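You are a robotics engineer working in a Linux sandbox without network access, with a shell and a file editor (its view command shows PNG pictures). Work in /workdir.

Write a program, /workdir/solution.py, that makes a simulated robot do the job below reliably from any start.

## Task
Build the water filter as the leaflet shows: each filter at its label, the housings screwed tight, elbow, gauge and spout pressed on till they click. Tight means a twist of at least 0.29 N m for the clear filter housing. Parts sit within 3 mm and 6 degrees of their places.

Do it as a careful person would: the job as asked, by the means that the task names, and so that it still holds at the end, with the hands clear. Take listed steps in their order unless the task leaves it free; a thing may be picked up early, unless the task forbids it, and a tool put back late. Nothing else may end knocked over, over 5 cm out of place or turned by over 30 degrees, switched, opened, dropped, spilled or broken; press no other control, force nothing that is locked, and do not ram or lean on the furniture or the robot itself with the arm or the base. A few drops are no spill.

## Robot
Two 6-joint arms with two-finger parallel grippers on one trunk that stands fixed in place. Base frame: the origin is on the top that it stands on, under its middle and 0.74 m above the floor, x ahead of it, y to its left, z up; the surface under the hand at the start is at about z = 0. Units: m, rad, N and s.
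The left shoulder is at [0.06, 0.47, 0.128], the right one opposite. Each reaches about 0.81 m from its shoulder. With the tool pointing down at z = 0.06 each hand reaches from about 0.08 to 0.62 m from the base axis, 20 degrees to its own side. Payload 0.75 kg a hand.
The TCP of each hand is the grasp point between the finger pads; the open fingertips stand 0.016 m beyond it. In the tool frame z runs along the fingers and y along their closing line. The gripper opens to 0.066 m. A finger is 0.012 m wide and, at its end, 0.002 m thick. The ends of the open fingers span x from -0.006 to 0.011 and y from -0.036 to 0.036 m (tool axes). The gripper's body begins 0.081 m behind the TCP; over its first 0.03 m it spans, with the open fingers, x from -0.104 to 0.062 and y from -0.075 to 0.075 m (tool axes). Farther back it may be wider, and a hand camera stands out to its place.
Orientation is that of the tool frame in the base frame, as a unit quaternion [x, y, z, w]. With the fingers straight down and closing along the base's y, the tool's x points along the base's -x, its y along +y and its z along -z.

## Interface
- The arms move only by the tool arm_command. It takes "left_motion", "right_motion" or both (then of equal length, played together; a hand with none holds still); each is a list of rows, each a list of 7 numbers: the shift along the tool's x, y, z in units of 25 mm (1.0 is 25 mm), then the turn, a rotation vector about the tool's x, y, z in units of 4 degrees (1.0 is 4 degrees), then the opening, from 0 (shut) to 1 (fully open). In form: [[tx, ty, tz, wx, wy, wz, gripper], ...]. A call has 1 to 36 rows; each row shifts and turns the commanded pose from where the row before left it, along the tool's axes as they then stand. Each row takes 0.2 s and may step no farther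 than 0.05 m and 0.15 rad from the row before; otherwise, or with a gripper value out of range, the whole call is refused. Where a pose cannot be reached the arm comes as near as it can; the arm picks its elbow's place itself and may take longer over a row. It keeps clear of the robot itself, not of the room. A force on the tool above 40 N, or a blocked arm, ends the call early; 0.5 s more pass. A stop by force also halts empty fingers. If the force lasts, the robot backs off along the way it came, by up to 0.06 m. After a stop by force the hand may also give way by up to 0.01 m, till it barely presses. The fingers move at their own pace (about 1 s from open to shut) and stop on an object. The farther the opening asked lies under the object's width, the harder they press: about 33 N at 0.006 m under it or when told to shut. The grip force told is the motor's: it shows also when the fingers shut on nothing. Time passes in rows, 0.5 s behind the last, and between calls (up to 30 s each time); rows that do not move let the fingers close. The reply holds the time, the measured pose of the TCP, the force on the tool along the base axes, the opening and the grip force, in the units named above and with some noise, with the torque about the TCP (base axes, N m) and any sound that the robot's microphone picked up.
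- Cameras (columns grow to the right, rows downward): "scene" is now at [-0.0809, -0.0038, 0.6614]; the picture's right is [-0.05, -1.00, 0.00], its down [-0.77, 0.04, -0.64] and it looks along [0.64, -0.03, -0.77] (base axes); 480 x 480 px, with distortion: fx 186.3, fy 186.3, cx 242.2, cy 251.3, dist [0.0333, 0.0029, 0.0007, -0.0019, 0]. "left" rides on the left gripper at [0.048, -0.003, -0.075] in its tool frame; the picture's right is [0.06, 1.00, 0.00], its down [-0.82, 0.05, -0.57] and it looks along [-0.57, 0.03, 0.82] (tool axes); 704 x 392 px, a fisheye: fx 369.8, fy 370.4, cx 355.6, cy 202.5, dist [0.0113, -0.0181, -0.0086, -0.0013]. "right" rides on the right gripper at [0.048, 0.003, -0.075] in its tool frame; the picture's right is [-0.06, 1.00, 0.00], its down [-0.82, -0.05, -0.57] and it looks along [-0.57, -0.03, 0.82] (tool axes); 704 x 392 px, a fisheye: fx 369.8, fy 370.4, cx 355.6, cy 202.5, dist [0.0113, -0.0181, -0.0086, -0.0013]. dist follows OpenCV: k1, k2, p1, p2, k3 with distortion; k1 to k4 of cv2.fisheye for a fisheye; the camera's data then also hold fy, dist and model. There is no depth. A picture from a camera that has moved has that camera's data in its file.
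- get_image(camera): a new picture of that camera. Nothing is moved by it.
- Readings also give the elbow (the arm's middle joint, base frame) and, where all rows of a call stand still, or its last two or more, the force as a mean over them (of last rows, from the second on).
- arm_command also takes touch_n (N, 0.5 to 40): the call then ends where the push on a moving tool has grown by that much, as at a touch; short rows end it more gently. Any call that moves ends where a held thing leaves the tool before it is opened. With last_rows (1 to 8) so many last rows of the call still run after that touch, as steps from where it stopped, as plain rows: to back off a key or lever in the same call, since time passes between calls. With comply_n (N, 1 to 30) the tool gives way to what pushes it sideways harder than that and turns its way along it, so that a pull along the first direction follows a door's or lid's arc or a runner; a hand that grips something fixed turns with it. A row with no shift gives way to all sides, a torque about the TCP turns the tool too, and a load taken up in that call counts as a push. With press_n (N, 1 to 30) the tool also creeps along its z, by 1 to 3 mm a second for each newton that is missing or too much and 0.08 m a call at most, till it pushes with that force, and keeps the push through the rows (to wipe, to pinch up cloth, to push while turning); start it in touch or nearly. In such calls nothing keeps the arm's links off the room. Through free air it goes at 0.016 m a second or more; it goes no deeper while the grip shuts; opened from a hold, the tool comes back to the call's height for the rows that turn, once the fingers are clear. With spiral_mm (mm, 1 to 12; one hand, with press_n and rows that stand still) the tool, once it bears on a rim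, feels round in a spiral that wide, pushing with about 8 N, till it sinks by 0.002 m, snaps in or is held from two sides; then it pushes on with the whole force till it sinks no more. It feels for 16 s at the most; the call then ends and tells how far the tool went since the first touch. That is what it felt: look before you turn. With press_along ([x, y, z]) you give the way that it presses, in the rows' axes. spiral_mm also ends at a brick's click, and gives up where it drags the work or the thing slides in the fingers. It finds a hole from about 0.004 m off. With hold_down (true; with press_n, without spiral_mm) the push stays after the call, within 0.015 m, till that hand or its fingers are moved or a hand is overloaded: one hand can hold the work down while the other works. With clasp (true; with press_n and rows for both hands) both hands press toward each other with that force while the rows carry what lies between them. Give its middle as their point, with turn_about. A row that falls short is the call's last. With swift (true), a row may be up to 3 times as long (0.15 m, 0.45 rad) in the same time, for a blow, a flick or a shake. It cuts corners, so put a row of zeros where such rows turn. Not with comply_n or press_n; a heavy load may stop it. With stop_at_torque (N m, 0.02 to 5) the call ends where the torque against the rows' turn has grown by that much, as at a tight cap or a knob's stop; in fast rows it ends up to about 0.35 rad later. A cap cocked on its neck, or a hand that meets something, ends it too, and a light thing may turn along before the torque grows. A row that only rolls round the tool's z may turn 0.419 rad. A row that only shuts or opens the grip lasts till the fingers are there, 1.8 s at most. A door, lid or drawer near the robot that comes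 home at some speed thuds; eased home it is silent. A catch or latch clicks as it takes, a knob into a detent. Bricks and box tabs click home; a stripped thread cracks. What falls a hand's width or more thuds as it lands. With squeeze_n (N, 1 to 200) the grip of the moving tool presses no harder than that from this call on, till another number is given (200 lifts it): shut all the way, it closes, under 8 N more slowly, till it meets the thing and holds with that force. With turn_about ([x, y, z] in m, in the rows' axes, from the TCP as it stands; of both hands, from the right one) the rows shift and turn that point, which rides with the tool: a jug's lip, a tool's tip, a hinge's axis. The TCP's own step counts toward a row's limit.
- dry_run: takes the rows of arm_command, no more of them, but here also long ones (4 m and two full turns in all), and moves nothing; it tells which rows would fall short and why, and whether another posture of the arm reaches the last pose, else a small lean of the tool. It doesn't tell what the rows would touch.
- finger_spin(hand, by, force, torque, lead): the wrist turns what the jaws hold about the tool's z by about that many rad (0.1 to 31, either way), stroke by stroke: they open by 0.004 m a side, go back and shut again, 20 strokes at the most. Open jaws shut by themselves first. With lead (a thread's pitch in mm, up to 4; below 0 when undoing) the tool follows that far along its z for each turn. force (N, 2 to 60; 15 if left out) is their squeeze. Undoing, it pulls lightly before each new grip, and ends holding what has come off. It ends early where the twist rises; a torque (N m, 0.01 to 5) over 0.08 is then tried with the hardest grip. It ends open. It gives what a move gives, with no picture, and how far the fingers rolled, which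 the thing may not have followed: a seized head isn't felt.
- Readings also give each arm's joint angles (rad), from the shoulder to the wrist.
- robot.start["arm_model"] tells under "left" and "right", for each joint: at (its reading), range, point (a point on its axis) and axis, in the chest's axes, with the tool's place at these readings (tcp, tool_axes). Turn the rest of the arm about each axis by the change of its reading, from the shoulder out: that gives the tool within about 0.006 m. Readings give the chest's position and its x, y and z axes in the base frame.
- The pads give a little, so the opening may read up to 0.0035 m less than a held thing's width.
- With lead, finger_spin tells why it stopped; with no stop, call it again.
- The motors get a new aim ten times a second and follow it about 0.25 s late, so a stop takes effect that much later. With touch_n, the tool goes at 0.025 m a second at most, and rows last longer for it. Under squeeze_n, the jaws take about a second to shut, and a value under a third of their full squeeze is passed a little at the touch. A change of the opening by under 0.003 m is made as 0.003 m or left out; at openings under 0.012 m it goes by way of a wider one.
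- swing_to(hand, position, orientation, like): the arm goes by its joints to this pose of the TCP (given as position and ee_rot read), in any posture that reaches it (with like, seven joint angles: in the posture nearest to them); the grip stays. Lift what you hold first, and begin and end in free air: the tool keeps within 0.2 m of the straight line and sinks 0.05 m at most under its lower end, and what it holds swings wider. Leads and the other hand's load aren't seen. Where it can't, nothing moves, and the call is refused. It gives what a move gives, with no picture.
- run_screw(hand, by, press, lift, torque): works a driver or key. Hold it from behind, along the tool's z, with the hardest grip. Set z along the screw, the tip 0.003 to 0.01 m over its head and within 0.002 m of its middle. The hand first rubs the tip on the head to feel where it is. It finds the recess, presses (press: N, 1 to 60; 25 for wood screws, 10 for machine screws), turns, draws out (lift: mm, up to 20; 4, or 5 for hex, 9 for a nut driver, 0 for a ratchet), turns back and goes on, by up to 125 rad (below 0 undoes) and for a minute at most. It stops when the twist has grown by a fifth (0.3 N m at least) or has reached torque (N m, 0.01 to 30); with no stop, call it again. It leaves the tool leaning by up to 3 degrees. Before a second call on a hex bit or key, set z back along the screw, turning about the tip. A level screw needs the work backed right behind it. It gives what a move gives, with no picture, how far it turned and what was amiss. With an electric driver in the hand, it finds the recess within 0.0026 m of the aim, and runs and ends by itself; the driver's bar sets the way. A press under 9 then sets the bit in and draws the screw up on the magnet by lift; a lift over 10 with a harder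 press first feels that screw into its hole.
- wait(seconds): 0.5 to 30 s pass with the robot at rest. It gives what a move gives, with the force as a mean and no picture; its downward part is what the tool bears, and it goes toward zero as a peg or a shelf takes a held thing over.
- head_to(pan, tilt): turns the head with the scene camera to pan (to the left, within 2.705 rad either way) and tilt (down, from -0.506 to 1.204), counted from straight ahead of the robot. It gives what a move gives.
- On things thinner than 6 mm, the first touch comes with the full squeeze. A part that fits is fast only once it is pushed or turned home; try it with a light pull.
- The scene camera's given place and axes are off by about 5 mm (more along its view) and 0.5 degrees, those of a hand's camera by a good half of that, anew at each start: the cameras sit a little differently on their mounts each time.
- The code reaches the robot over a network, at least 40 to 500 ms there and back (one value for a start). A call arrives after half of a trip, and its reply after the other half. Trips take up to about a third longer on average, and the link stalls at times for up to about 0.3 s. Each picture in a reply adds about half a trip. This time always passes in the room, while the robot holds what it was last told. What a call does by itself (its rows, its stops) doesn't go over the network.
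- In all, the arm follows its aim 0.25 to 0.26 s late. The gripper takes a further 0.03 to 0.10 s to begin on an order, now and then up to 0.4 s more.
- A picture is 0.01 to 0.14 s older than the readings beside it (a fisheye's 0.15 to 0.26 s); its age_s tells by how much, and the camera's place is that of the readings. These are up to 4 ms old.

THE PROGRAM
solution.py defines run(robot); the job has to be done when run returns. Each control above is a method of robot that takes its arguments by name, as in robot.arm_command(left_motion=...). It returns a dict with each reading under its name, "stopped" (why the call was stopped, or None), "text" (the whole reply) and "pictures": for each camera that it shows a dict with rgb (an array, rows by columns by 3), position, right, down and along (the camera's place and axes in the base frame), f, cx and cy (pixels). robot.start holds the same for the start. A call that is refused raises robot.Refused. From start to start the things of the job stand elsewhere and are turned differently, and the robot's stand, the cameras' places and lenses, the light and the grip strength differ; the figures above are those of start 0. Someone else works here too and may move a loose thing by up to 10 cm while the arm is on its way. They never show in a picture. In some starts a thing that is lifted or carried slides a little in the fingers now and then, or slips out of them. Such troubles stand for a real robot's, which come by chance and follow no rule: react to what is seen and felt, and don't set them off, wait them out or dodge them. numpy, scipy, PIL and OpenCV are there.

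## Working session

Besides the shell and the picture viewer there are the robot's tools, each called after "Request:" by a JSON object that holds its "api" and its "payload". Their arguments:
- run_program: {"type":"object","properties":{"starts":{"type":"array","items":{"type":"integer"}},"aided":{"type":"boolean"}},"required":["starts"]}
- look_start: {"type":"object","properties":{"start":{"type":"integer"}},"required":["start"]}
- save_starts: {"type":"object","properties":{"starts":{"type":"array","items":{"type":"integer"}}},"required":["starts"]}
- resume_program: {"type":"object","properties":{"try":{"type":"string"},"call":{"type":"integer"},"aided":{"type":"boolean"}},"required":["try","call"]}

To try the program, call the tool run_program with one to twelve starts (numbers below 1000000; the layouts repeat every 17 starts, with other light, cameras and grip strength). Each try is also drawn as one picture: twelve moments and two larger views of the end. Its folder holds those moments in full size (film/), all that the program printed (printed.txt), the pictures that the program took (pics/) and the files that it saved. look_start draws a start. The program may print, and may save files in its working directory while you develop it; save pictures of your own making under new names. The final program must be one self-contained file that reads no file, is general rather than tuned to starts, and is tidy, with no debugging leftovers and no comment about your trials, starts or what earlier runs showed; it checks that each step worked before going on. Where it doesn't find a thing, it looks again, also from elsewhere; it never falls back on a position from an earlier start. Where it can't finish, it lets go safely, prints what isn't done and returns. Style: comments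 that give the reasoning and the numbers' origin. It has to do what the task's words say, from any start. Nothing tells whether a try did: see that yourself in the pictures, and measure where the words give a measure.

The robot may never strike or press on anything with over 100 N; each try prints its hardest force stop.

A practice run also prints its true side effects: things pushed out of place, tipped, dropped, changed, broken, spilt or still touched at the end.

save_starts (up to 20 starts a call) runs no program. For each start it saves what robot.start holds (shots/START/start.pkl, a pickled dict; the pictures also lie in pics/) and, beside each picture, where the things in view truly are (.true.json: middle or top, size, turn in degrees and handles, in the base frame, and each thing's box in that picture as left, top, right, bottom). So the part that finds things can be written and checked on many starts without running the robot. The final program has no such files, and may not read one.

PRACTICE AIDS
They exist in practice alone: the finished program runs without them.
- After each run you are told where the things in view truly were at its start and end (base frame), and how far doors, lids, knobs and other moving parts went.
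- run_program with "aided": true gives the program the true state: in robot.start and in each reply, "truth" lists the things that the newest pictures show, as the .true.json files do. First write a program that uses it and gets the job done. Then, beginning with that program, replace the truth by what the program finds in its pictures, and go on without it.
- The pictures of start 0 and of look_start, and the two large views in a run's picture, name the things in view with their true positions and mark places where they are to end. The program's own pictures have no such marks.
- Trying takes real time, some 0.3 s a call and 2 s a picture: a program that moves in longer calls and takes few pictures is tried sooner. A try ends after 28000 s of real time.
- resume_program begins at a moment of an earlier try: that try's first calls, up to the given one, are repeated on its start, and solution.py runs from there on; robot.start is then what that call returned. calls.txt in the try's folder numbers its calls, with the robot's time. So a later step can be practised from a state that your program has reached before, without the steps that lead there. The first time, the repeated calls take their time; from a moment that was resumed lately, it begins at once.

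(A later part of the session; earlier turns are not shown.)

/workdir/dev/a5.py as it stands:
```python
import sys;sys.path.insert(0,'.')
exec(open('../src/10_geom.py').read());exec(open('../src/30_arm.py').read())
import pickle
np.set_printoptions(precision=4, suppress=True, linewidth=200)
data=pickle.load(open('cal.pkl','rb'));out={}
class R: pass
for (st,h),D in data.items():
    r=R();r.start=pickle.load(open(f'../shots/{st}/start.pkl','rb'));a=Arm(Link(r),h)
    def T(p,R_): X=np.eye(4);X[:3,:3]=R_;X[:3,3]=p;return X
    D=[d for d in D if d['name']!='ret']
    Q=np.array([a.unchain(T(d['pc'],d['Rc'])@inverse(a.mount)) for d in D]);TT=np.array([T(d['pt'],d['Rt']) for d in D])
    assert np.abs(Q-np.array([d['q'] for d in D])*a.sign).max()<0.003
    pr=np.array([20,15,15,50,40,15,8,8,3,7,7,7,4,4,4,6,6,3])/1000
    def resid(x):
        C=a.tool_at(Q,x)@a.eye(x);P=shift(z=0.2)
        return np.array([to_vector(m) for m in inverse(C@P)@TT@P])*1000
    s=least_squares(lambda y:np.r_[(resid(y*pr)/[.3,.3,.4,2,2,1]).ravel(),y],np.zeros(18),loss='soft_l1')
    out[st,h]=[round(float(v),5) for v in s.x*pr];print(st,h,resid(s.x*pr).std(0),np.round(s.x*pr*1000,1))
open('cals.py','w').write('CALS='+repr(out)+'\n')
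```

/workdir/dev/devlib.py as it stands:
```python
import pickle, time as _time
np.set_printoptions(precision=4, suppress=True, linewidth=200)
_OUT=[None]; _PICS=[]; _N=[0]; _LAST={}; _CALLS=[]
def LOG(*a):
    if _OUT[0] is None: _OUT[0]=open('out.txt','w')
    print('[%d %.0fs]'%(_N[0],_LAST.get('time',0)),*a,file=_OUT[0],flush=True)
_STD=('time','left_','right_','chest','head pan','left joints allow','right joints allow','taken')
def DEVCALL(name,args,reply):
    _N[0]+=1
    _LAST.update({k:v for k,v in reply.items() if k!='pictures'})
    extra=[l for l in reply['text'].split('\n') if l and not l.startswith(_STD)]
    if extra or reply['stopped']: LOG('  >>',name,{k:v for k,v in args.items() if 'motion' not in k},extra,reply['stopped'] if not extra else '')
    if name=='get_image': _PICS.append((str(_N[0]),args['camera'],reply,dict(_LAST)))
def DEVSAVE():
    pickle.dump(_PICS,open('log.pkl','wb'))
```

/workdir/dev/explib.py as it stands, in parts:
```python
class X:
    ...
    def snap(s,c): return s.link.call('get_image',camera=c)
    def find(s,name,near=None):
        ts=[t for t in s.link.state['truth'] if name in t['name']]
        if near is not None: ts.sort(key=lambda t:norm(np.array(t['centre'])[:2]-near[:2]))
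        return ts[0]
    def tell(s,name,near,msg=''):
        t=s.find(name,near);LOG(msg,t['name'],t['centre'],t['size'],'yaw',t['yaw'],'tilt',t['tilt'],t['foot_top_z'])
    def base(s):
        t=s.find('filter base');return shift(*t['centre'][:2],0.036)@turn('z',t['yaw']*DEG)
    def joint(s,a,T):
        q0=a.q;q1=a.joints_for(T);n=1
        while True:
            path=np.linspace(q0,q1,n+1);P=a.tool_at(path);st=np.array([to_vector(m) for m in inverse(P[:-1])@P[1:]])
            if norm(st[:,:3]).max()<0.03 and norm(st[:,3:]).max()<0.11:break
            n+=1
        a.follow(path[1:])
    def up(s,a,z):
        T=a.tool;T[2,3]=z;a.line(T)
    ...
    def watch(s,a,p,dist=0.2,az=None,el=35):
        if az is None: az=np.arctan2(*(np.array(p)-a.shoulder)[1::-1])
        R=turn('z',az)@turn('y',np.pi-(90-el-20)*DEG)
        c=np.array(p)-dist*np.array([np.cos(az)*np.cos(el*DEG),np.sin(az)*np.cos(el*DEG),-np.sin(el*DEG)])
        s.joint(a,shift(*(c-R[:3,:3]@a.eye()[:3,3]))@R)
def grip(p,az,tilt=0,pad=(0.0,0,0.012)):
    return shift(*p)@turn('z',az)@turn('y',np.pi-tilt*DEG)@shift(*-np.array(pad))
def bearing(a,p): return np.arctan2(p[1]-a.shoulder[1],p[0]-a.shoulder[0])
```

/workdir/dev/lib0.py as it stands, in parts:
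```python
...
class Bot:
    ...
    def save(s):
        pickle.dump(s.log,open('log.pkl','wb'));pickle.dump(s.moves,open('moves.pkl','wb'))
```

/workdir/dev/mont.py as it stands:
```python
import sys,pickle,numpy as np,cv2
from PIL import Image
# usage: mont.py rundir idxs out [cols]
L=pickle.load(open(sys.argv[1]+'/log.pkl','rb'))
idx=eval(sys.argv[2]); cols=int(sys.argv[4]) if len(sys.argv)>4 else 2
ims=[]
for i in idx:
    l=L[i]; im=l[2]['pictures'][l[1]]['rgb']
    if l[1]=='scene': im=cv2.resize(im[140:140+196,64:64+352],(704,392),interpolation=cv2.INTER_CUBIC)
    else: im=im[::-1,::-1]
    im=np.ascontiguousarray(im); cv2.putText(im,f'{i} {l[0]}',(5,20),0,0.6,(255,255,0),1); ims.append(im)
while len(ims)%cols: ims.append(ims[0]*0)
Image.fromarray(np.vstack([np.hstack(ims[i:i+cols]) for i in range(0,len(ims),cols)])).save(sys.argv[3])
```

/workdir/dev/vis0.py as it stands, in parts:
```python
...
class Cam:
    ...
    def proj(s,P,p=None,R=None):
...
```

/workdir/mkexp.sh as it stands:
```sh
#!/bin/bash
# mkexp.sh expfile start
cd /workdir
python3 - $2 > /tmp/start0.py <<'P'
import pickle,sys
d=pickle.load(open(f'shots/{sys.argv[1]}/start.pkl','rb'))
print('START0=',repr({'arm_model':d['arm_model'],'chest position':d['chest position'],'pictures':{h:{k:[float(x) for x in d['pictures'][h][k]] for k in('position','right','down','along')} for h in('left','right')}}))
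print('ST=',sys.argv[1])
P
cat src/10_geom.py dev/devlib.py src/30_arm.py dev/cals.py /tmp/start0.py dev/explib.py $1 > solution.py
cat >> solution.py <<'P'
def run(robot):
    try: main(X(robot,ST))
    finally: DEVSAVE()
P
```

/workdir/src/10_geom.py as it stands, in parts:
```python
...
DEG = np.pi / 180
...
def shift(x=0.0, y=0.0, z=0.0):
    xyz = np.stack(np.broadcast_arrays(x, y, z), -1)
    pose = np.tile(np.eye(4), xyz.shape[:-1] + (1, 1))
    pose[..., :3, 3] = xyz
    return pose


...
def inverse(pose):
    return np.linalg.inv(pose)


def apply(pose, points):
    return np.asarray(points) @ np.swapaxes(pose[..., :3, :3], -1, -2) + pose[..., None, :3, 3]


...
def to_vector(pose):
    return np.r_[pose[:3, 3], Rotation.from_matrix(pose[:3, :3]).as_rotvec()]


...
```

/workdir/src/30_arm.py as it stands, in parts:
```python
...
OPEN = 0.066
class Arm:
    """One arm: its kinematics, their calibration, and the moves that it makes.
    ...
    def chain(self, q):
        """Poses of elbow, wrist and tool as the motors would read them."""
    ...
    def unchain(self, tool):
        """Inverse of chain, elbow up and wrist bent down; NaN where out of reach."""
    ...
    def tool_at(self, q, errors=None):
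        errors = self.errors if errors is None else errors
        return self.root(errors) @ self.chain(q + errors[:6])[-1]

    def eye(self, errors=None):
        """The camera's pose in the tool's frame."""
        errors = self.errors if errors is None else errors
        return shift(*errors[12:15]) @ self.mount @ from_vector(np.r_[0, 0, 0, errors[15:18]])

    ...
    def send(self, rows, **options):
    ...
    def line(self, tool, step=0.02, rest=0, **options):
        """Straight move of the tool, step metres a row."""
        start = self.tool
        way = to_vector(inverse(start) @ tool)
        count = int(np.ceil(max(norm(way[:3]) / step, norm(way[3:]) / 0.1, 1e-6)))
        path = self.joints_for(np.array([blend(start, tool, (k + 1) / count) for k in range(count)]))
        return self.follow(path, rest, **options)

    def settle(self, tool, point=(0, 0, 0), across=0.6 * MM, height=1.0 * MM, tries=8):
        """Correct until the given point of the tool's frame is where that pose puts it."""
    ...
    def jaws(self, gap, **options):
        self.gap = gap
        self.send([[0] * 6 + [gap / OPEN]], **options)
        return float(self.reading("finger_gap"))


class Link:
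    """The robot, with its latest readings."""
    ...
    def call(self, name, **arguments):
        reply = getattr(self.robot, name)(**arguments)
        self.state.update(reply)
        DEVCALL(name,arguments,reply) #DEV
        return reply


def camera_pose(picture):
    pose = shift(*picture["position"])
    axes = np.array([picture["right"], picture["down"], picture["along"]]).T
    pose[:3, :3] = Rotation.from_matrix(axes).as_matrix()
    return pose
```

View /tmp/a.png

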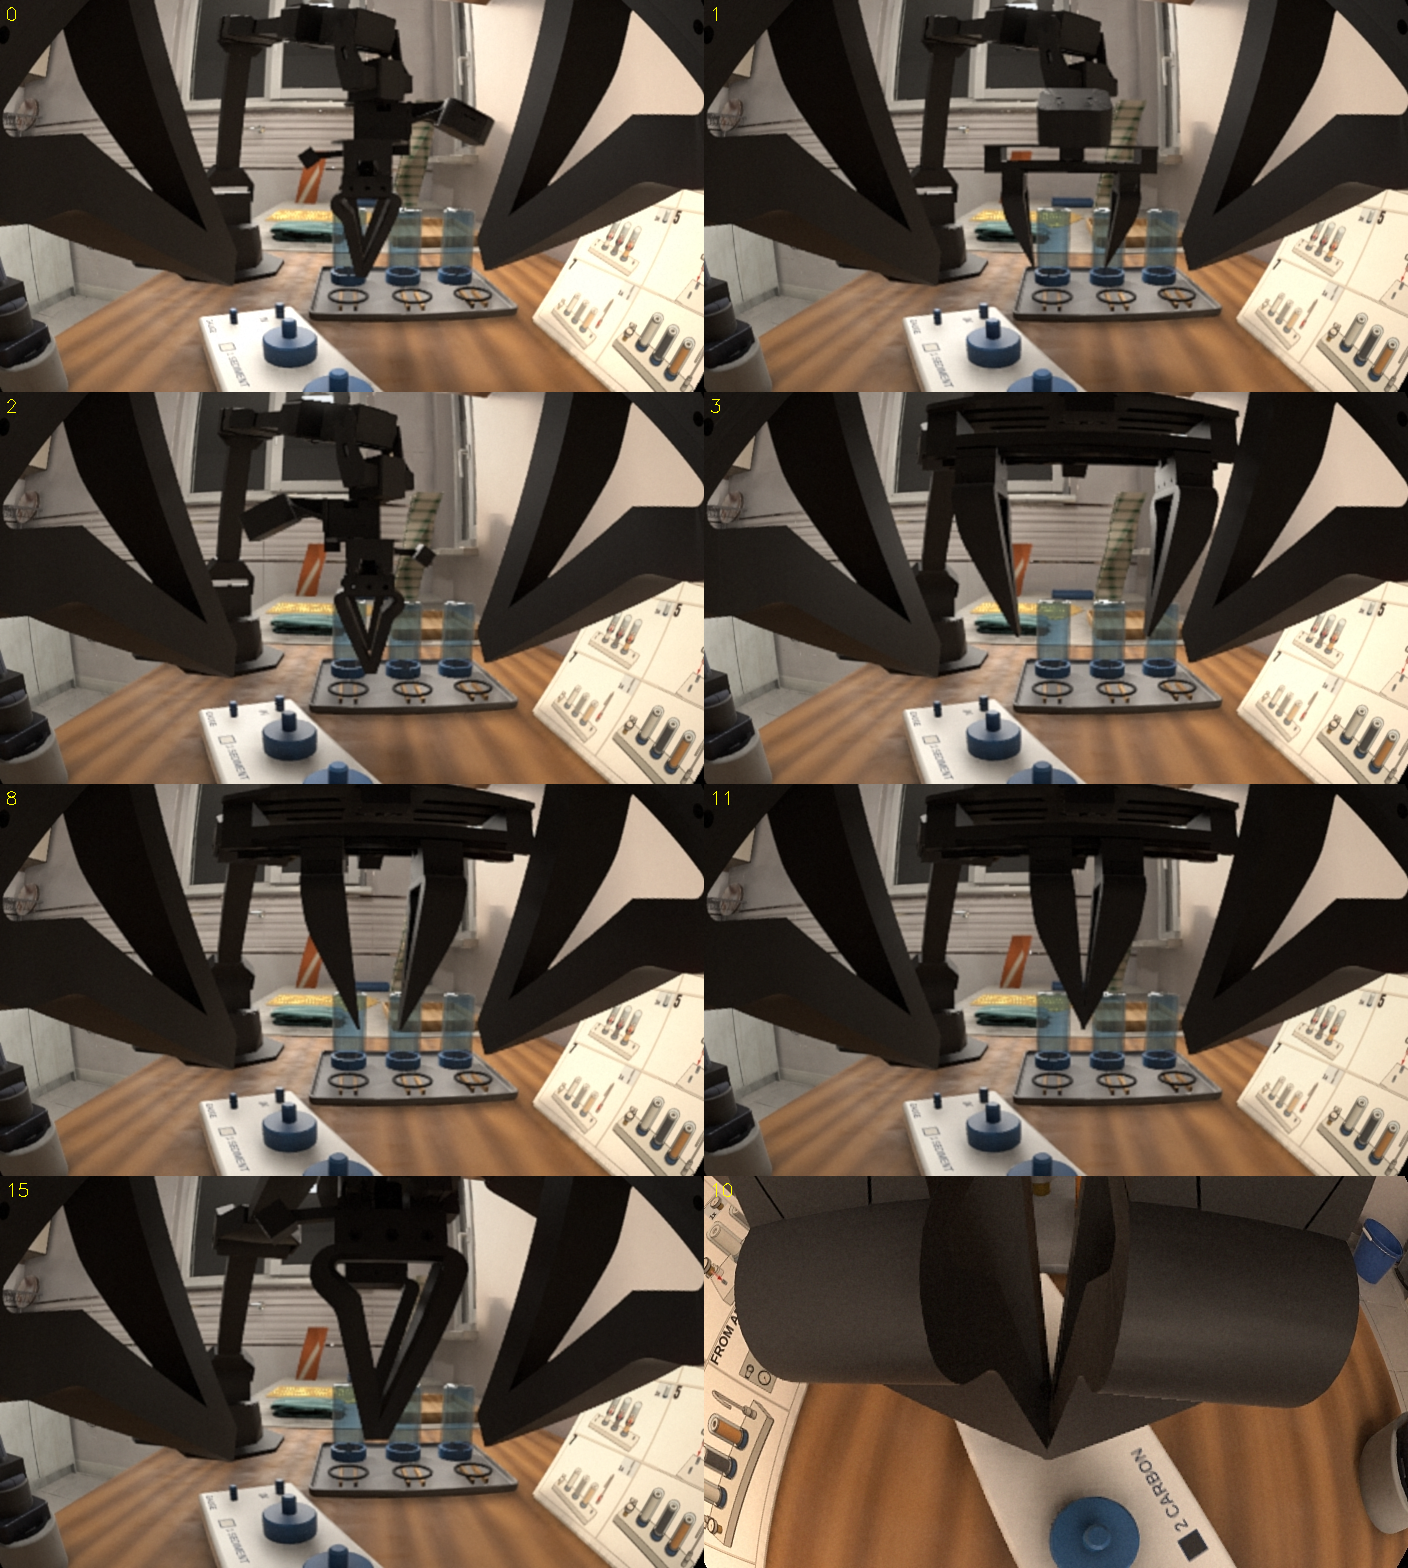

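```bash
cd /workdir/dev; sed -i 's/^    assert np.abs(Q-.*$/    print(np.abs(Q-np.array([d["q"] for d in D])*a.sign).max(0),np.abs(Q-np.array([d["q"] for d in D])*a.sign).mean(0),np.mean([a.chain(d["q"]*a.sign)[2][:3,3]-d["pm"] for d in D],0)*1000)/' a5.py; python3 a5.py; ../mkexp.sh dev/e1.py 11
```

```text
[0.002  0.0038 0.0055 0.0029 0.0038 0.0019] [0.0006 0.0012 0.0022 0.0008 0.0007 0.0006] [-0.2329  0.0083 -0.131 ]
11 left [0.1617 0.2218 0.3835 1.8053 1.338  0.8779] [-5.7 -6.1  0.2 37.6 17.7  6.7  2.  -3.6  1.   8.2  6.  -0.7 -6.4 -0.1  3.2 -3.8  1.2  0.5]
[0.0035 0.0039 0.006  0.0034 0.0035 0.0039] [0.0015 0.0014 0.0026 0.0015 0.0014 0.0017] [-0.2188 -0.175   0.1016]
11 right [0.1668 0.2186 0.1859 1.186  1.3844 0.7588] [ 24.8  -0.2  -0.7 -76.2 -25.2 -11.6  -2.5   2.2   1.4  -8.2  -0.3   2.   -6.2   3.1   2.8  -0.   -0.9  -0.7]
[0.0019 0.0052 0.0072 0.0027 0.0047 0.0013] [0.0006 0.0019 0.0027 0.0007 0.0018 0.0006] [ 0.0439 -0.0575 -0.1551]
15 left [0.1865 0.2449 0.2799 1.7891 1.7679 1.212 ] [-19.3  -3.   -2.5  80.6  43.2   2.3   8.   -5.2   0.9   5.5   5.9  -1.8  -3.8  -1.3   0.2  -3.2   4.9   0.9]
[0.0044 0.0029 0.0059 0.0027 0.0023 0.0041] [0.0017 0.0011 0.0019 0.0011 0.0008 0.0018] [ 0.1424 -0.2148 -0.0122]
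15 right [0.1752 0.405  0.2212 2.9559 2.4389 1.4193] [-1.3  4.5 -0.5  4.7 27.7  9.9  7.9  0.3  3.8 -0.  -0.7 -0.2 -0.4  3.8  2.7  1.   8.2  1.3]
[0.003  0.0034 0.0066 0.0046 0.0049 0.0035] [0.0014 0.0013 0.0022 0.0016 0.0017 0.0013] [-0.0169 -0.0984 -0.2652]
6 left [0.2111 0.1895 0.258  1.8787 1.923  1.1316] [ 10.2  -5.5  -3.6 -36.3 -19.  -15.4  -4.9   2.4  -1.2  -1.8   2.5   1.1   2.3  -0.8  -3.6   1.2   3.1  -0. ]
[0.0035 0.0049 0.0101 0.0037 0.003  0.0037] [0.0015 0.0026 0.0047 0.0013 0.001  0.0017] [-0.0337 -0.1177 -0.1589]
6 right [0.2712 0.1948 0.1714 1.94   1.2659 1.1514] [  1.   14.3  -2.2  -6.5 -41.8  -0.7 -10.8   0.9   1.1   1.9 -10.2   0.1  -0.4  -1.2  -0.1  -4.8  -5.5  -0.7]
```

```bash
cd /workdir/dev; cat >> a5.py <<'E'
for (st,h),D in data.items():
    r=R();r.start=pickle.load(open(f'../shots/{st}/start.pkl','rb'));a=Arm(Link(r),h)
    def tool(d):
        X=a.chain(d['q']*a.sign)[2];X[:3,3]=d['pm'];return X
    V=np.array([to_vector(inverse(a.mount)@inverse(tool(d))@T(d['pc'],d['Rc'])) for d in D])*1000
    print(V.mean(0),V.std(0),to_vector(a.mount))
E
python3 a5.py | tail -6
```

```text
[-0.2422 -0.3124  0.1499  0.8014  0.0555  0.18  ] [0.2133 0.2572 0.2194 1.26   1.111  0.8011] [ 0.0473 -0.0024 -0.0762 -0.4921 -0.4626  1.4598]
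[ 0.2923  0.2199 -0.1507  0.1519 -1.309  -0.1965] [0.3745 0.4593 0.2751 1.0238 1.1116 1.1057] [ 0.0481  0.0031 -0.0757 -0.4709 -0.4993  1.5763]
[-0.2722 -0.0054 -0.1471 -0.7386 -0.1769  0.0201] [0.2037 0.2604 0.179  1.1952 0.8674 0.9087] [ 0.0476 -0.0023 -0.0759 -0.4892 -0.4623  1.4601]
[ 0.4994  0.0407  0.3288 -0.1342  0.6788  0.1987] [0.5564 0.2782 0.2546 0.7224 1.0808 0.9826] [ 0.0485  0.0026 -0.0764 -0.4678 -0.4987  1.5766]
[-0.367  -0.0758  0.3196  0.2732  1.1215  0.4452] [0.3701 0.2626 0.1973 1.0887 1.3011 1.145 ] [ 0.0481 -0.0027 -0.0764 -0.4913 -0.4643  1.4581]
[-0.4527 -0.927  -0.3592  1.6636 -0.5519 -0.275 ] [0.3916 0.5556 0.4134 1.442  0.8025 0.8274] [ 0.0464  0.0024 -0.0765 -0.4699 -0.501   1.5744]
```

Request:
{"api": "run_program", "payload": {"starts": [11], "aided": true}}

```text
start 11: the program crashed; ended at 85 s after 82 calls; force stops 0; side effects: none; picture: runs/008_start11/film.png
truly, at the start (base frame, m): filter base middle [0.272, 0.016, 0.034], turned -61.0 degrees; sealing ring middle [0.288, 0.307, 0.014], turned -90.0 degrees; white sediment filter middle [0.367, -0.265, 0.054], turned -90.0 degrees; sealing ring middle [0.378, 0.307, 0.014], turned -90.0 degrees; black carbon filter middle [0.457, -0.266, 0.054], turned -90.0 degrees; sealing ring middle [0.468, 0.307, 0.014], turned -90.0 degrees; orange resin filter middle [0.277, -0.265, 0.054], turned -90.0 degrees; clear filter housing middle [0.288, 0.403, 0.065], turned -90.0 degrees; clear filter housing middle [0.378, 0.403, 0.065], turned -90.0 degrees; clear filter housing middle [0.468, 0.403, 0.065], turned -90.0 degrees; inlet elbow middle [0.272, -0.357, 0.022], turned -90.0 degrees; pressure gauge middle [0.337, -0.358, 0.022], turned -90.0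 degrees; swan neck spout middle [0.464, -0.364, 0.098], turned 90.0 degrees; grey tray middle [0.367, -0.313, 0.01], turned -90.0 degrees; grey tray middle [0.378, 0.355, 0.007], turned -90.0 degrees; water filter leaflet middle [0.623, 0.015, 0.133], turned -90.0 degrees
truly, at the end (base frame, m): filter base middle [0.272, 0.016, 0.034], turned -61.0 degrees; sealing ring middle [0.29, 0.308, 0.014], turned -90.0 degrees; white sediment filter middle [0.367, -0.265, 0.054], turned -90.0 degrees; sealing ring middle [0.38, 0.308, 0.014], turned -90.0 degrees; black carbon filter middle [0.457, -0.266, 0.054], turned -90.0 degrees; sealing ring middle [0.465, 0.307, 0.014], turned -90.0 degrees; orange resin filter middle [0.277, -0.265, 0.054], turned -90.0 degrees; clear filter housing middle [0.288, 0.403, 0.065], turned -90.0 degrees; clear filter housing middle [0.378, 0.403, 0.065], turned -90.0 degrees; clear filter housing middle [0.468, 0.403, 0.065], turned -90.0 degrees; inlet elbow middle [0.272, -0.357, 0.022], turned -90.0 degrees; pressure gauge middle [0.337, -0.358, 0.022], turned -90.0 degrees; swan neck spout middle [0.464, -0.364, 0.098], turned 90.0 degrees; grey tray middle [0.378, 0.355, 0.007], turned -90.0 degrees; grey tray middle [0.367, -0.313, 0.01], turned -90.0 degrees; water filter leaflet middle [0.623, 0.015, 0.133], turned -90.0 degrees
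  r = _umath_linalg.det(a, signature=signature)
Traceback (most recent call last):
  File "solution.py", line 328, in run
    try: main(X(robot,ST))
         ~~~~^^^^^^^^^^^^^
  File "solution.py", line 324, in main
    x.joint(L,shift(z=0.05)@G);L.line(shift(z=0.023)@G,0.01);L.settle(shift(z=0.02)@G);x.snap('left');x.snap('right');x.tell('ring',S,'above');LOG('expect',(L.tool@hold)[:3,3])
    ~~~~~~~^^^^^^^^^^^^^^^^^^^
  File "solution.py", line 295, in joint
    path=np.linspace(q0,q1,n+1);P=a.tool_at(path);st=np.array([to_vector(m) for m in inverse(P[:-1])@P[1:]])
                                                               ~~~~~~~~~^^^
  File "solution.py", line 47, in to_vector
    return np.r_[pose[:3, 3], Rotation.from_matrix(pose[:3, :3]).as_rotvec()]
                              ~~~~~~~~~~~~~~~~~~~~^^^^^^^^^^^^^^
  File "scipy/spatial/transform/_rotation.pyx", line 1159, in scipy.spatial.transform._rotation.Rotation.from_matrix
numpy.linalg.LinAlgError: SVD did not converge
```

```bash
cd /workdir; head -42 runs/008_start11/out.txt;grep closed runs/008_start11/out.txt; python3 dev/mont.py runs/008_start11 "[1,9,17,4]" /tmp/a.png
```

```text
[4 10s]     settle 0 [-0.2 -0.5 -0.7]
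[6 12s]     settle 0 [-0.3  0.2 -1.1]
[7 12s]     settle 1 [-0.3  0.9 -0.3]
[8 13s]     settle 2 [-1.2  1.2 -0.5]
[9 14s]     settle 3 [-1.7  1.7 -1.4]
[10 15s]     settle 4 [ 0.1 -0.1 -0.4]
[10 15s] at ring left tcp [288.1 306.9  25.6] F [-1.1  0.6 -1.9] M [ 0.12  0.15 -0.01] gap 0.066 0.0 slack [-0.9 -6.9 -2.5 -0.7 -0.9  0.3]
[11 16s] closed left tcp [289.2 305.2  26.7] F [ 0.7  0.8 -2.7] M [0.01 0.05 0.04] gap 0.0534 1.2 slack [-0.9 -6.9 -2.5 -0.7 -0.9  0.3]
[12 16s]  sealing ring [0.291, 0.306, 0.014] [0.057, 0.057, 0.004] yaw -90.0 tilt 0 [0.012, 0.016]
[14 18s] lifted sealing ring [0.29, 0.308, 0.014] [0.057, 0.057, 0.004] yaw -90.0 tilt 0 [0.012, 0.016]
[14 18s] expect [0.2874 0.3107 0.0824]
[16 22s]     settle 0 [ 1.1 -2.5  6.1]
[17 22s]     settle 1 [-0.8 -0.3  0.4]
[18 23s]     settle 2 [-1.6  1.6 -2.9]
[19 24s]     settle 3 [-0.8  0.6 -2.5]
[20 25s]     settle 4 [-0.  -0.  -1.3]
[21 26s]     settle 5 [0.2 0.1 0.5]
[23 26s] above sealing ring [0.29, 0.308, 0.014] [0.057, 0.057, 0.004] yaw -90.0 tilt 0 [0.012, 0.016]
[23 26s] expect [0.2391 0.1006 0.0585]
[24 28s] down left tcp [240.9  96.6  57.5] F [ 0.  -0.3  1.9] M [ 0.17  0.04 -0.04] gap 0.0555 0.0 slack [ 0.6 10.   2.5  0.7 -2.  -1.6]
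[26 28s] down sealing ring [0.29, 0.308, 0.014] [0.057, 0.057, 0.004] yaw -90.0 tilt 0 [0.012, 0.016]
[29 31s] released sealing ring [0.29, 0.308, 0.014] [0.057, 0.057, 0.004] yaw -90.0 tilt 0 [0.012, 0.016]
[29 31s] socket [0.2389 0.1005 0.036 ]
[33 38s]     settle 0 [-2.  -1.6 -0.2]
[34 39s]     settle 1 [-1.8  0.2 -2.7]
[35 40s]     settle 2 [-0.6 -0.1 -1.7]
[37 42s]     settle 0 [ 1.9 -0.8  2.5]
[38 42s]     settle 1 [ 0.8 -0.1  0.1]
[39 43s]     settle 2 [ 0.6  0.  -0.1]
[39 43s] at ring left tcp [378.6 307.   25.9] F [ 0.1 -0.6  1.3] M [-0.03 -0.05  0.01] gap 0.066 0.0 slack [ 1.8  9.4  2.5 -0.7  3.5  3.5]
[40 44s] closed left tcp [378.4 307.2  25.8] F [-0.1  0.5  0.9] M [-0.04 -0.08  0.04] gap 0.0543 0.0 slack [ 1.8  9.4  2.5 -0.7  3.5  3.5]
[41 44s]  sealing ring [0.379, 0.307, 0.014] [0.057, 0.057, 0.004] yaw -90.0 tilt 0 [0.012, 0.016]
[43 46s] lifted sealing ring [0.38, 0.308, 0.014] [0.057, 0.057, 0.004] yaw -90.0 tilt 0 [0.012, 0.016]
[43 46s] expect [0.377  0.308  0.0801]
[45 51s]     settle 0 [ 3.5 -1.6  5.9]
[46 52s]     settle 1 [ 2.2  1.  -1.2]
[47 52s]     settle 2 [ 0.2  0.9 -2.1]
[48 53s]     settle 3 [-0.6  0.7 -2.1]
[49 54s]     settle 4 [-1.1  0.4 -1.9]
[50 55s]     settle 5 [-1.2  0.5 -1.6]
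[51 56s]     settle 6 [ 0.1 -1.4  2.3]
[52 56s]     settle 7 [ 1.1 -0.3  2.5]
[11 16s] closed left tcp [289.2 305.2  26.7] F [ 0.7  0.8 -2.7] M [0.01 0.05 0.04] gap 0.0534 1.2 slack [-0.9 -6.9 -2.5 -0.7 -0.9  0.3]
[40 44s] closed left tcp [378.4 307.2  25.8] F [-0.1  0.5  0.9] M [-0.04 -0.08  0.04] gap 0.0543 0.0 slack [ 1.8  9.4  2.5 -0.7  3.5  3.5]
[79 83s] closed left tcp [467.4 307.3  26.2] F [ 1.9 -1.7  0.7] M [-0.12 -0.16  0.02] gap 0.0512 0.4 slack [-2.  10.   2.   0.7  3.3  1.3]
```

View /tmp/a.png

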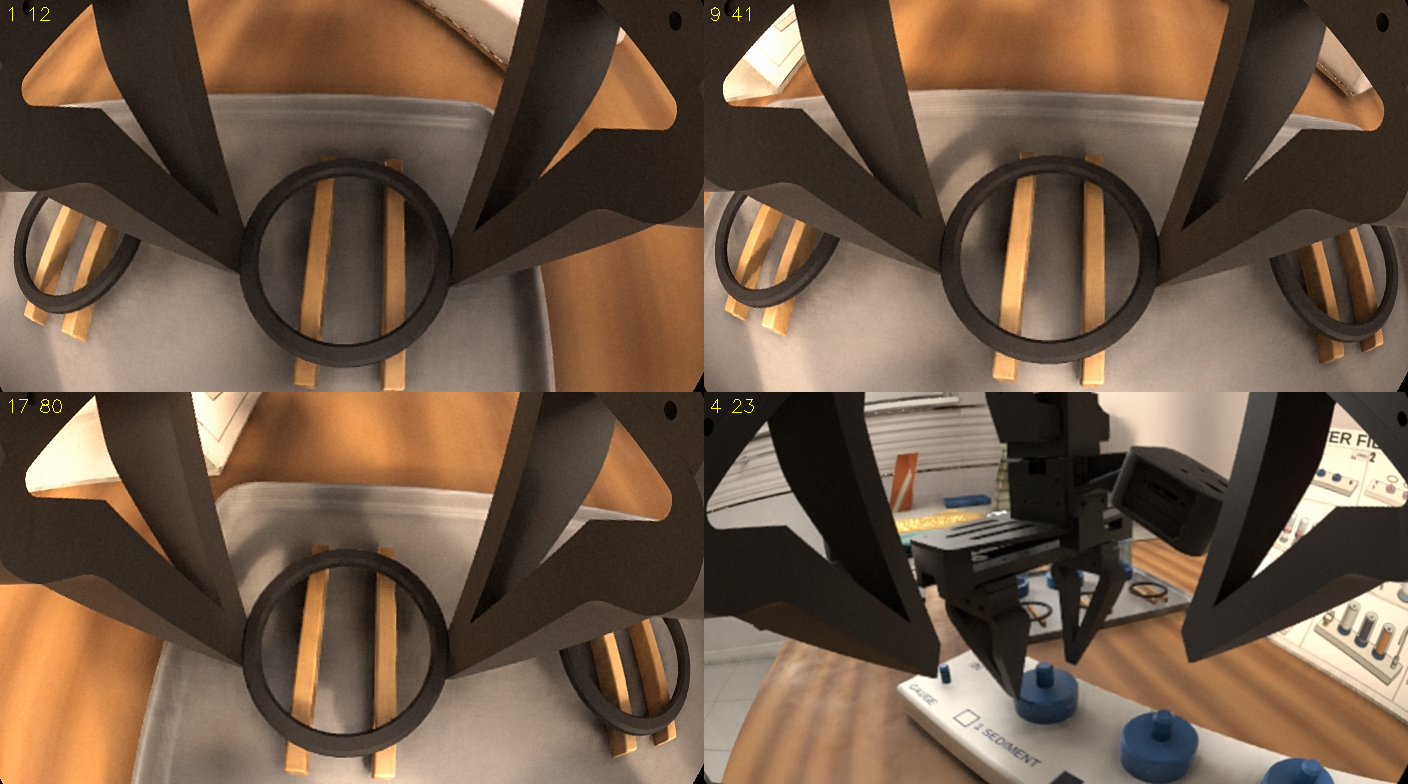

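```bash
cd /workdir; tail -5 runs/008_start11/out.txt; cat > dev/pre.py <<'E'
import sys,pickle;sys.path.insert(0,'/workdir/dev')
exec(open('/workdir/src/10_geom.py').read());exec(open('/workdir/src/30_arm.py').read());exec(open('/workdir/dev/cals.py').read())
from vis0 import Cam
from PIL import Image
np.set_printoptions(precision=4, suppress=True, linewidth=200)
class R_: pass
def arms(st):
    r=R_();r.start=pickle.load(open(f'/workdir/shots/{st}/start.pkl','rb'));A={}
    for h in('left','right'):
        A[h]=Arm(Link(r),h);A[h].errors=np.array(CALS[st,h])
    return A
def cam(A,l):
    h=l[1];p=l[2]['pictures'][h];c=Cam(p);a=A[h]
    q=a.unchain(camera_pose(p)@inverse(a.mount));c.tool=a.tool_at(q);T=c.tool@a.eye();c.p=T[:3,3];c.R=T[:3,:3];return c
def circ(c,r,n=60):
    a=np.arange(n)*2*np.pi/n;return np.array(c)+r*np.c_[np.cos(a),np.sin(a),0*a]
def zoom(c,P,box,k=3,gam=1):
    x0,y0,x1,y1=box
    im=cv2.resize(c.rgb[y0:y1,x0:x1],None,fx=k,fy=k,interpolation=cv2.INTER_CUBIC)
    im=(255*(im/255.)**gam).astype(np.uint8)
    for u in c.proj(np.array(P)): cv2.circle(im,(int((u[0]-x0+.5)*k),int((u[1]-y0+.5)*k)),1,(0,255,0),-1)
    return im[::-1,::-1]
E
cat > dev/a6.py <<'E'
from pre import *
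A=arms(11);L=pickle.load(open('../runs/008_start11/log.pkl','rb'))
c=cam(A,L[9]);tips=[[x,s*0.027,0.016] for x in(-.006,0,.006) for s in(1,-1)]
a=zoom(c,np.vstack([circ([0.379,0.307,0.016],0.0285),apply(c.tool,tips)]),(220,10,500,250),gam=.6)
L6=pickle.load(open('../runs/006_start11/log.pkl','rb'));o=[a]
for i in(15,3):
    c=cam(A,L6[i]);A['left'].link.state.update(L6[i][3]);T=A['left'].tool
    tips=[[x,s*0.033,z] for x in(-.006,0,.006) for s in(1,-1) for z in(0,0.016)]
    o.append(zoom(c,apply(T,tips),(250,110,360,230) if i==15 else (240,110,410,230),6,gam=.6))
Image.fromarray(np.hstack(o[:2])).save('/tmp/a.png')
E
cd dev; python3 a6.py
```

```text
[78 82s] at ring left tcp [467.8 306.7  26.2] F [ 1.  -1.5  0.5] M [ 0.01 -0.13  0.  ] gap 0.066 0.1 slack [-2.  10.   2.   0.7  3.3  1.3]
[79 83s] closed left tcp [467.4 307.3  26.2] F [ 1.9 -1.7  0.7] M [-0.12 -0.16  0.02] gap 0.0512 0.4 slack [-2.  10.   2.   0.7  3.3  1.3]
[80 83s]  sealing ring [0.468, 0.307, 0.014] [0.057, 0.057, 0.004] yaw -90.0 tilt 0 [0.012, 0.016]
[82 85s] lifted sealing ring [0.465, 0.307, 0.014] [0.057, 0.057, 0.004] yaw -90.0 tilt 0 [0.012, 0.016]
[82 85s] expect [0.4664 0.3074 0.0815]
```

View /tmp/a.png

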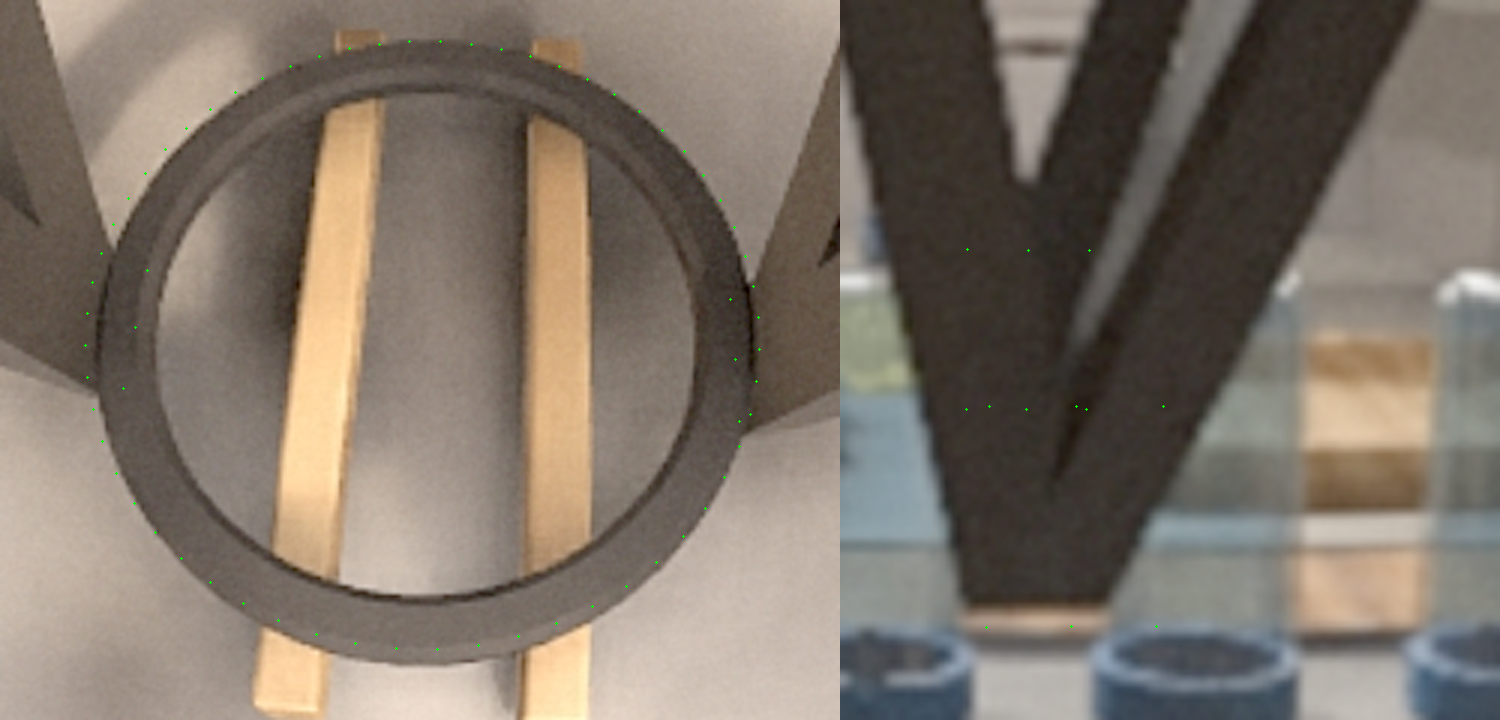

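```bash
cd /workdir/dev; cat > e2.py <<'E'
def main(x):
    L,R=x.L,x.R;B=x.base()
    rings=sorted([t['centre'] for t in x.link.state['truth'] if 'ring' in t['name']])
    for i,(dz,dx,tilt) in enumerate(((0.0125,0,0),(0.011,0.0015,0),(0.012,0,25))):
        S=apply(B,[[-0.09+0.09*i,0.012,0]])[0]
        x.watch(R,S+[0,0,0.02],0.26,el=25)
        p=np.array(rings[i]);T=grip(p,-np.pi/2 if i!=1 else 0,tilt,(0.0025,0.0265,dz))
        L.gap=0.016
        x.up(L,0.17);x.joint(L,shift(z=0.12)@T);L.line(shift(z=0.02)@T,rest=4);x.snap('left')
        L.line(T,0.005,rest=5);x.st(L,'at ring')
        L.jaws(0);x.st(L,'closed');x.snap('left');x.tell('ring',p)
        hold=inverse(L.tool)@shift(*p);hold[1,3]=0.0265
        L.line(shift(z=0.07)@T,rest=3);x.snap('left');x.tell('ring',p,'lifted');LOG('expect',(L.tool@hold)[:3,3])
        t=x.find('ring',p);hold=inverse(L.tool)@shift(*t['centre']);LOG('hold',hold[:3,3])
        if hold[2,3]>0.03: continue
        G=grip(S+[dx,0,0.002],bearing(L,S),tilt,pad=hold[:3,3])
        x.joint(L,shift(z=0.05)@G);L.line(shift(z=0.026)@G,0.01,rest=5);L.settle(shift(z=0.021)@G);x.snap('left');x.snap('right');x.tell('ring',S,'above');LOG('expect',(L.tool@hold)[:3,3])
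        L.jaws(0.014);L.line(shift(z=0.06)@G);x.snap('right');x.tell('ring',S,'released');LOG('socket',S)
    x.joint(L,grip([0.28,0.08,0.12],-1))
    x.link.call('wait',seconds=3)
    for j in range(6):
        for d in(30,8,3,-30,-8,-3):
            q0=L.q;dq=np.eye(6)[j]*d/1000
            P=L.chain(np.array([q0,q0+dq]))[2];L.send([[*to_vector(inverse(P[0])@P[1])/np.repeat([0.025,4*DEG],3),L.gap/OPEN]])
            o=[(L.q-q0)[j]]
            for k in range(4 if abs(d)>5 else 2): x.link.call('wait',seconds=0.5);o.append((L.q-q0)[j])
            LOG(j,d,np.round(np.array(o)*1000,1),np.round((L.q-q0)*1000,1))
E
../mkexp.sh dev/e2.py 11
```

```text
(no output)
```

Request:
{"api": "run_program", "payload": {"starts": [11], "aided": true}}

```text
start 11: the program ran to its end; ended at 259 s after 224 calls; force stops 0; side effects: none; picture: runs/009_start11/film.png
truly, at the start (base frame, m): filter base middle [0.272, 0.016, 0.034], turned -61.0 degrees; sealing ring middle [0.288, 0.307, 0.014], turned -90.0 degrees; white sediment filter middle [0.367, -0.265, 0.054], turned -90.0 degrees; sealing ring middle [0.378, 0.307, 0.014], turned -90.0 degrees; black carbon filter middle [0.457, -0.266, 0.054], turned -90.0 degrees; sealing ring middle [0.468, 0.307, 0.014], turned -90.0 degrees; orange resin filter middle [0.277, -0.265, 0.054], turned -90.0 degrees; clear filter housing middle [0.288, 0.403, 0.065], turned -90.0 degrees; clear filter housing middle [0.378, 0.403, 0.065], turned -90.0 degrees; clear filter housing middle [0.468, 0.403, 0.065], turned -90.0 degrees; inlet elbow middle [0.272, -0.357, 0.022], turned -90.0 degrees; pressure gauge middle [0.337, -0.358, 0.022], turned -90.0 degrees; swan neck spout middle [0.464, -0.364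, 0.098], turned 90.0 degrees; grey tray middle [0.367, -0.313, 0.01], turned -90.0 degrees; grey tray middle [0.378, 0.355, 0.007], turned -90.0 degrees; water filter leaflet middle [0.623, 0.015, 0.133], turned -90.0 degrees
truly, at the end (base frame, m): filter base middle [0.272, 0.016, 0.034], turned -61.0 degrees; sealing ring middle [0.239, 0.101, 0.045], turned -60.0 degrees; white sediment filter middle [0.367, -0.265, 0.054], turned -90.0 degrees; sealing ring middle [0.283, 0.022, 0.046], turned -155.0 degrees; black carbon filter middle [0.457, -0.266, 0.054], turned -90.0 degrees; sealing ring middle [0.326, -0.057, 0.045], turned -67.0 degrees; orange resin filter middle [0.277, -0.265, 0.054], turned -90.0 degrees; clear filter housing middle [0.287, 0.404, 0.065], turned -90.0 degrees; clear filter housing middle [0.377, 0.404, 0.065], turned -90.0 degrees; clear filter housing middle [0.474, 0.405, 0.065], turned -91.0 degrees; inlet elbow middle [0.272, -0.357, 0.022], turned -90.0 degrees; swan neck spout middle [0.464, -0.364, 0.098], turned 90.0 degrees; grey tray middle [0.367, -0.313, 0.01], turned -90.0 degrees; grey tray middle [0.377, 0.356, 0.007], turned -90.0 degrees; water filter leaflet middle [0.623, 0.015, 0.133], turned -90.0 degrees
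```

```bash
cd /workdir; cat runs/009_start11/out.txt | grep -v '>> wait'; grep -m1 '>> wait' runs/009_start11/out.txt
```

```text
[6 14s] at ring left tcp [260.8 304.8  24.6] F [-0.2 -0.1  1.3] M [ 0.04  0.   -0.02] gap 0.0156 0.0 slack [-2.  10.  -1.   0.7 -3.5 -3.5]
[7 15s] closed left tcp [261.1 305.4  24.8] F [0.  0.6 2.3] M [0.04 0.1  0.06] gap 0.0045 32.7 slack [-2.  10.  -1.   0.7 -3.5 -3.5]
[8 15s]  sealing ring [0.288, 0.309, 0.014] [0.057, 0.057, 0.004] yaw -87.0 tilt 0 [0.012, 0.016]
[10 17s] lifted sealing ring [0.285, 0.312, 0.084] [0.057, 0.057, 0.004] yaw -87.0 tilt 0 [0.082, 0.087]
[10 17s] expect [0.2841 0.31   0.0846]
[10 17s] hold [0.0035 0.0274 0.0113]
[12 22s]     settle 0 [ 2.9 -3.4  8.7]
[13 23s]     settle 1 [ 1.   0.6 -1.1]
[14 24s]     settle 2 [ 0.7  1.1 -1.3]
[15 24s]     settle 3 [-0.6  2.1 -0.6]
[16 25s]     settle 4 [-0.1 -0.4  0.2]
[18 25s] above sealing ring [0.239, 0.1, 0.06] [0.057, 0.057, 0.004] yaw -61.0 tilt 1 [0.058, 0.062]
[18 25s] expect [0.2388 0.1002 0.0593]
[21 28s] released sealing ring [0.239, 0.101, 0.045] [0.057, 0.057, 0.004] yaw -60.0 tilt 12 [0.034, 0.055]
[21 28s] socket [0.2389 0.1005 0.036 ]
[27 39s] at ring left tcp [380.1 279.3  25.1] F [ 0.3 -0.3  2.4] M [0.06 0.18 0.06] gap 0.0145 0.0 slack [ 2.  10.  -0.5  0.7 -3.5 -0. ]
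[28 40s] closed left tcp [380.  279.8  24.5] F [-0.2  0.2  5.4] M [0.02 0.15 0.03] gap 0.0045 32.5 slack [ 2.  10.  -0.5  0.7 -3.5 -0. ]
[29 40s]  sealing ring [0.378, 0.305, 0.014] [0.057, 0.057, 0.004] yaw -91.0 tilt 0 [0.012, 0.016]
[31 42s] lifted sealing ring [0.374, 0.308, 0.081] [0.057, 0.057, 0.004] yaw -91.0 tilt 1 [0.078, 0.083]
[31 42s] expect [0.3743 0.3084 0.0806]
[31 42s] hold [0.0025 0.0261 0.0101]
[33 48s]     settle 0 [ 2.8 -3.   8.9]
[34 49s]     settle 1 [ 0.8 -0.3 -0.4]
[35 50s]     settle 2 [ 0.8 -0.3 -0.4]
[36 50s]     settle 3 [ 0.3  0.3 -0.5]
[38 50s] above sealing ring [0.284, 0.023, 0.058] [0.057, 0.057, 0.004] yaw -154.0 tilt 1 [0.056, 0.06]
[38 50s] expect [0.2843 0.0221 0.0584]
[41 53s] released sealing ring [0.283, 0.022, 0.045] [0.057, 0.057, 0.004] yaw -155.0 tilt 16 [0.032, 0.059]
[41 53s] socket [0.2825 0.0218 0.036 ]
[47 65s] at ring left tcp [442.1 308.3  27.3] F [ 0.  -0.7  2.6] M [-0.03  0.11 -0.05] gap 0.0145 0.1 slack [ 2.  10.   2.5  0.7 -3.5 -1.5]
[48 66s] closed left tcp [442.3 308.5  26.9] F [ 0.7 -0.9  2.5] M [-0.05  0.09 -0.08] gap 0.0046 33.6 slack [ 2.  10.   2.5  0.7 -3.5 -1.5]
[49 66s]  sealing ring [0.469, 0.306, 0.014] [0.057, 0.057, 0.004] yaw -93.0 tilt 1 [0.012, 0.017]
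[51 69s] lifted sealing ring [0.466, 0.308, 0.081] [0.057, 0.057, 0.004] yaw -93.0 tilt 1 [0.078, 0.083]
[51 69s] expect [0.4654 0.3098 0.0807]
[51 69s] hold [0.0025 0.0271 0.0128]
[53 76s]     settle 0 [ 4.4 -0.3  8.5]
[54 76s]     settle 1 [ 1.7  0.8 -0.4]
[55 77s]     settle 2 [ 1.2  1.  -0.7]
[56 78s]     settle 3 [ 1.   1.4 -0.8]
[57 79s]     settle 4 [-2.3 -1.4 -1.2]
[58 80s]     settle 5 [-2.  -1.7 -1.5]
[59 81s]     settle 6 [-2.2  0.  -2. ]
[60 82s]     settle 7 [-0.5  0.4 -1.4]
[61 83s]     settle 8 [ 1.1 -0.  -0.7]
[63 83s] above sealing ring [0.327, -0.056, 0.059] [0.057, 0.057, 0.004] yaw -67.0 tilt 2 [0.056, 0.062]
[63 83s] expect [ 0.3274 -0.057   0.0584]
[66 85s] released sealing ring [0.326, -0.057, 0.045] [0.057, 0.057, 0.004] yaw -67.0 tilt 16 [0.035, 0.056]
[66 85s] socket [ 0.3261 -0.0569  0.036 ]
[73 96s] 0 30 [32.6 32.5 32.5 32.4 33.4] [33.4 -2.4  1.4 -4.1  1.2  7.5]
[78 102s] 0 8 [8.5 8.6 8.6 8.7 9. ] [ 9.  -1.8  0.7 -2.   1.1  0. ]
[81 105s] 0 3 [0.9 1.4 1.4] [ 1.4  0.8 -2.9  0.   3.1  2.3]
[86 110s] 0 -30 [-29.4 -29.1 -29.2 -29.3 -29.3] [-29.3  -1.9  -0.8   0.   -0.3  -3.3]
[91 116s] 0 -8 [-4.2 -4.3 -4.2 -3.7 -3.8] [-3.8 -1.2 -0.8 -0.   6.9  0.2]
[94 119s] 0 -3 [-3.1 -3.1 -3.1] [-3.1  1.8 -3.7  0.   2.9 -0.1]
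[99 124s] 1 30 [14.6 14.7 16.8 16.8 16.6] [-0.3 16.6  1.4  0.  -3.  -0.3]
[104 130s] 1 8 [3.  3.2 4.9 4.9 4.6] [-1.1  4.6  2.8  2.  -4.5 -3.1]
[107 133s] 1 3 [-0.   0.7  1. ] [-0.4  1.   0.9 -0.  -1.8  1.6]
[112 138s] 1 -30 [-0.4 -0.7 -1.3 -2.7 -2.9] [-0.  -2.9 -0.4  0.   2.3 -0.1]
[117 144s] 1 -8 [-5.  -4.5 -5.3 -6.9 -6.9] [ 0.6 -6.9  0.3 -0.   1.7  0.6]
[120 147s] 1 -3 [-1.6 -1.9 -2.4] [-0.5 -2.4 -1.4  0.   1.8 -0.5]
[125 152s] 2 30 [30.6 28.9 29.1 29.6 31.2] [ 0.2 -6.8 31.2  0.  -3.4  0.2]
[130 158s] 2 8 [0.9 2.  2.4 3.2 3. ] [-0.   0.1  3.   0.   1.9 -0.1]
[133 161s] 2 3 [2.2 2.1 1.9] [ 0.1 -1.5  1.9 -0.   2.6  0.1]
[138 166s] 2 -30 [-14.8 -14.9 -15.9 -17.6 -19.4] [  0.8  -0.4 -19.4   0.   -0.1   0.8]
[143 172s] 2 -8 [ -7.1  -8.1  -9.   -8.4 -10. ] [  0.   -1.6 -10.   -2.   -0.4   0. ]
[146 175s] 2 -3 [-2.4 -2.8 -3.7] [ 0.5 -0.2 -3.7 -0.  -1.1  0.5]
[151 180s] 3 30 [25. 27. 27. 27. 27.] [-0.1 -1.9  0.3 27.  -2.5  1. ]
[156 186s] 3 8 [14. 14. 14. 15. 15.] [-0.9  0.  -1.1 15.   1.1 -2. ]
[159 189s] 3 3 [ 0. -0. -0.] [ 0.4 -0.7 -0.4 -0.   1.   0.4]
[164 194s] 3 -30 [-26. -28. -28. -28. -28.] [ -0.6  -0.6  -0.1 -28.   -1.3  -0.6]
[169 200s] 3 -8 [-8. -8. -8. -8. -8.] [-0.4 -1.1  0.2 -8.  -1.1 -0.3]
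[172 203s] 3 -3 [ 0. -2. -2.] [ 1.3  0.3 -0.7 -2.   0.5  1.3]
[177 208s] 4 30 [20.1 24.8 24.5 24.5 24.3] [-1.2 -1.5  1.2  0.  24.3 -1.3]
[182 214s] 4 8 [12.6 12.6 15.2 15.2 15.3] [ 0.2  1.3 -1.6 -2.  15.3  0.1]
[185 217s] 4 3 [-2.7 -2.7 -2.7] [-0.  -1.3  2.  -0.  -2.7  0.1]
[190 222s] 4 -30 [-20.8 -22.4 -22.2 -24.6 -24.6] [ -0.1  -0.7   0.2  -0.  -24.6  -0.1]
[195 228s] 4 -8 [-6.5 -8.8 -8.6 -8.5 -8.5] [ 0.5  0.6 -1.  -0.  -8.5  0.5]
[198 231s] 4 -3 [-3.2 -2.7  0.5] [ 0.4  0.3 -0.7  0.   0.5  0.3]
[203 236s] 5 30 [28.6 28.4 28.6 28.8 28.7] [ 0.6  1.2 -2.  -2.  -2.2 28.7]
[208 242s] 5 8 [-0.4 -0.4 -0.6 -0.6 -0.8] [-0.7  1.1 -1.5  6.   2.4 -0.8]
[211 245s] 5 3 [7.9 8.  7.9] [-0.2 -1.3  1.8 -2.  -4.5  7.9]
[216 250s] 5 -30 [-22.  -26.9 -26.9 -27.1 -27.1] [ -1.1  -0.2   0.2   2.   -0.1 -27.1]
[221 256s] 5 -8 [-7.  -7.  -5.1 -5.1 -5.1] [-0.2 -0.1  0.4 -0.1 -0.3 -5.1]
[224 259s] 5 -3 [-2.  -2.  -2.2] [-0.2 -0.3 -0.2  0.   0.5 -2.2]
```

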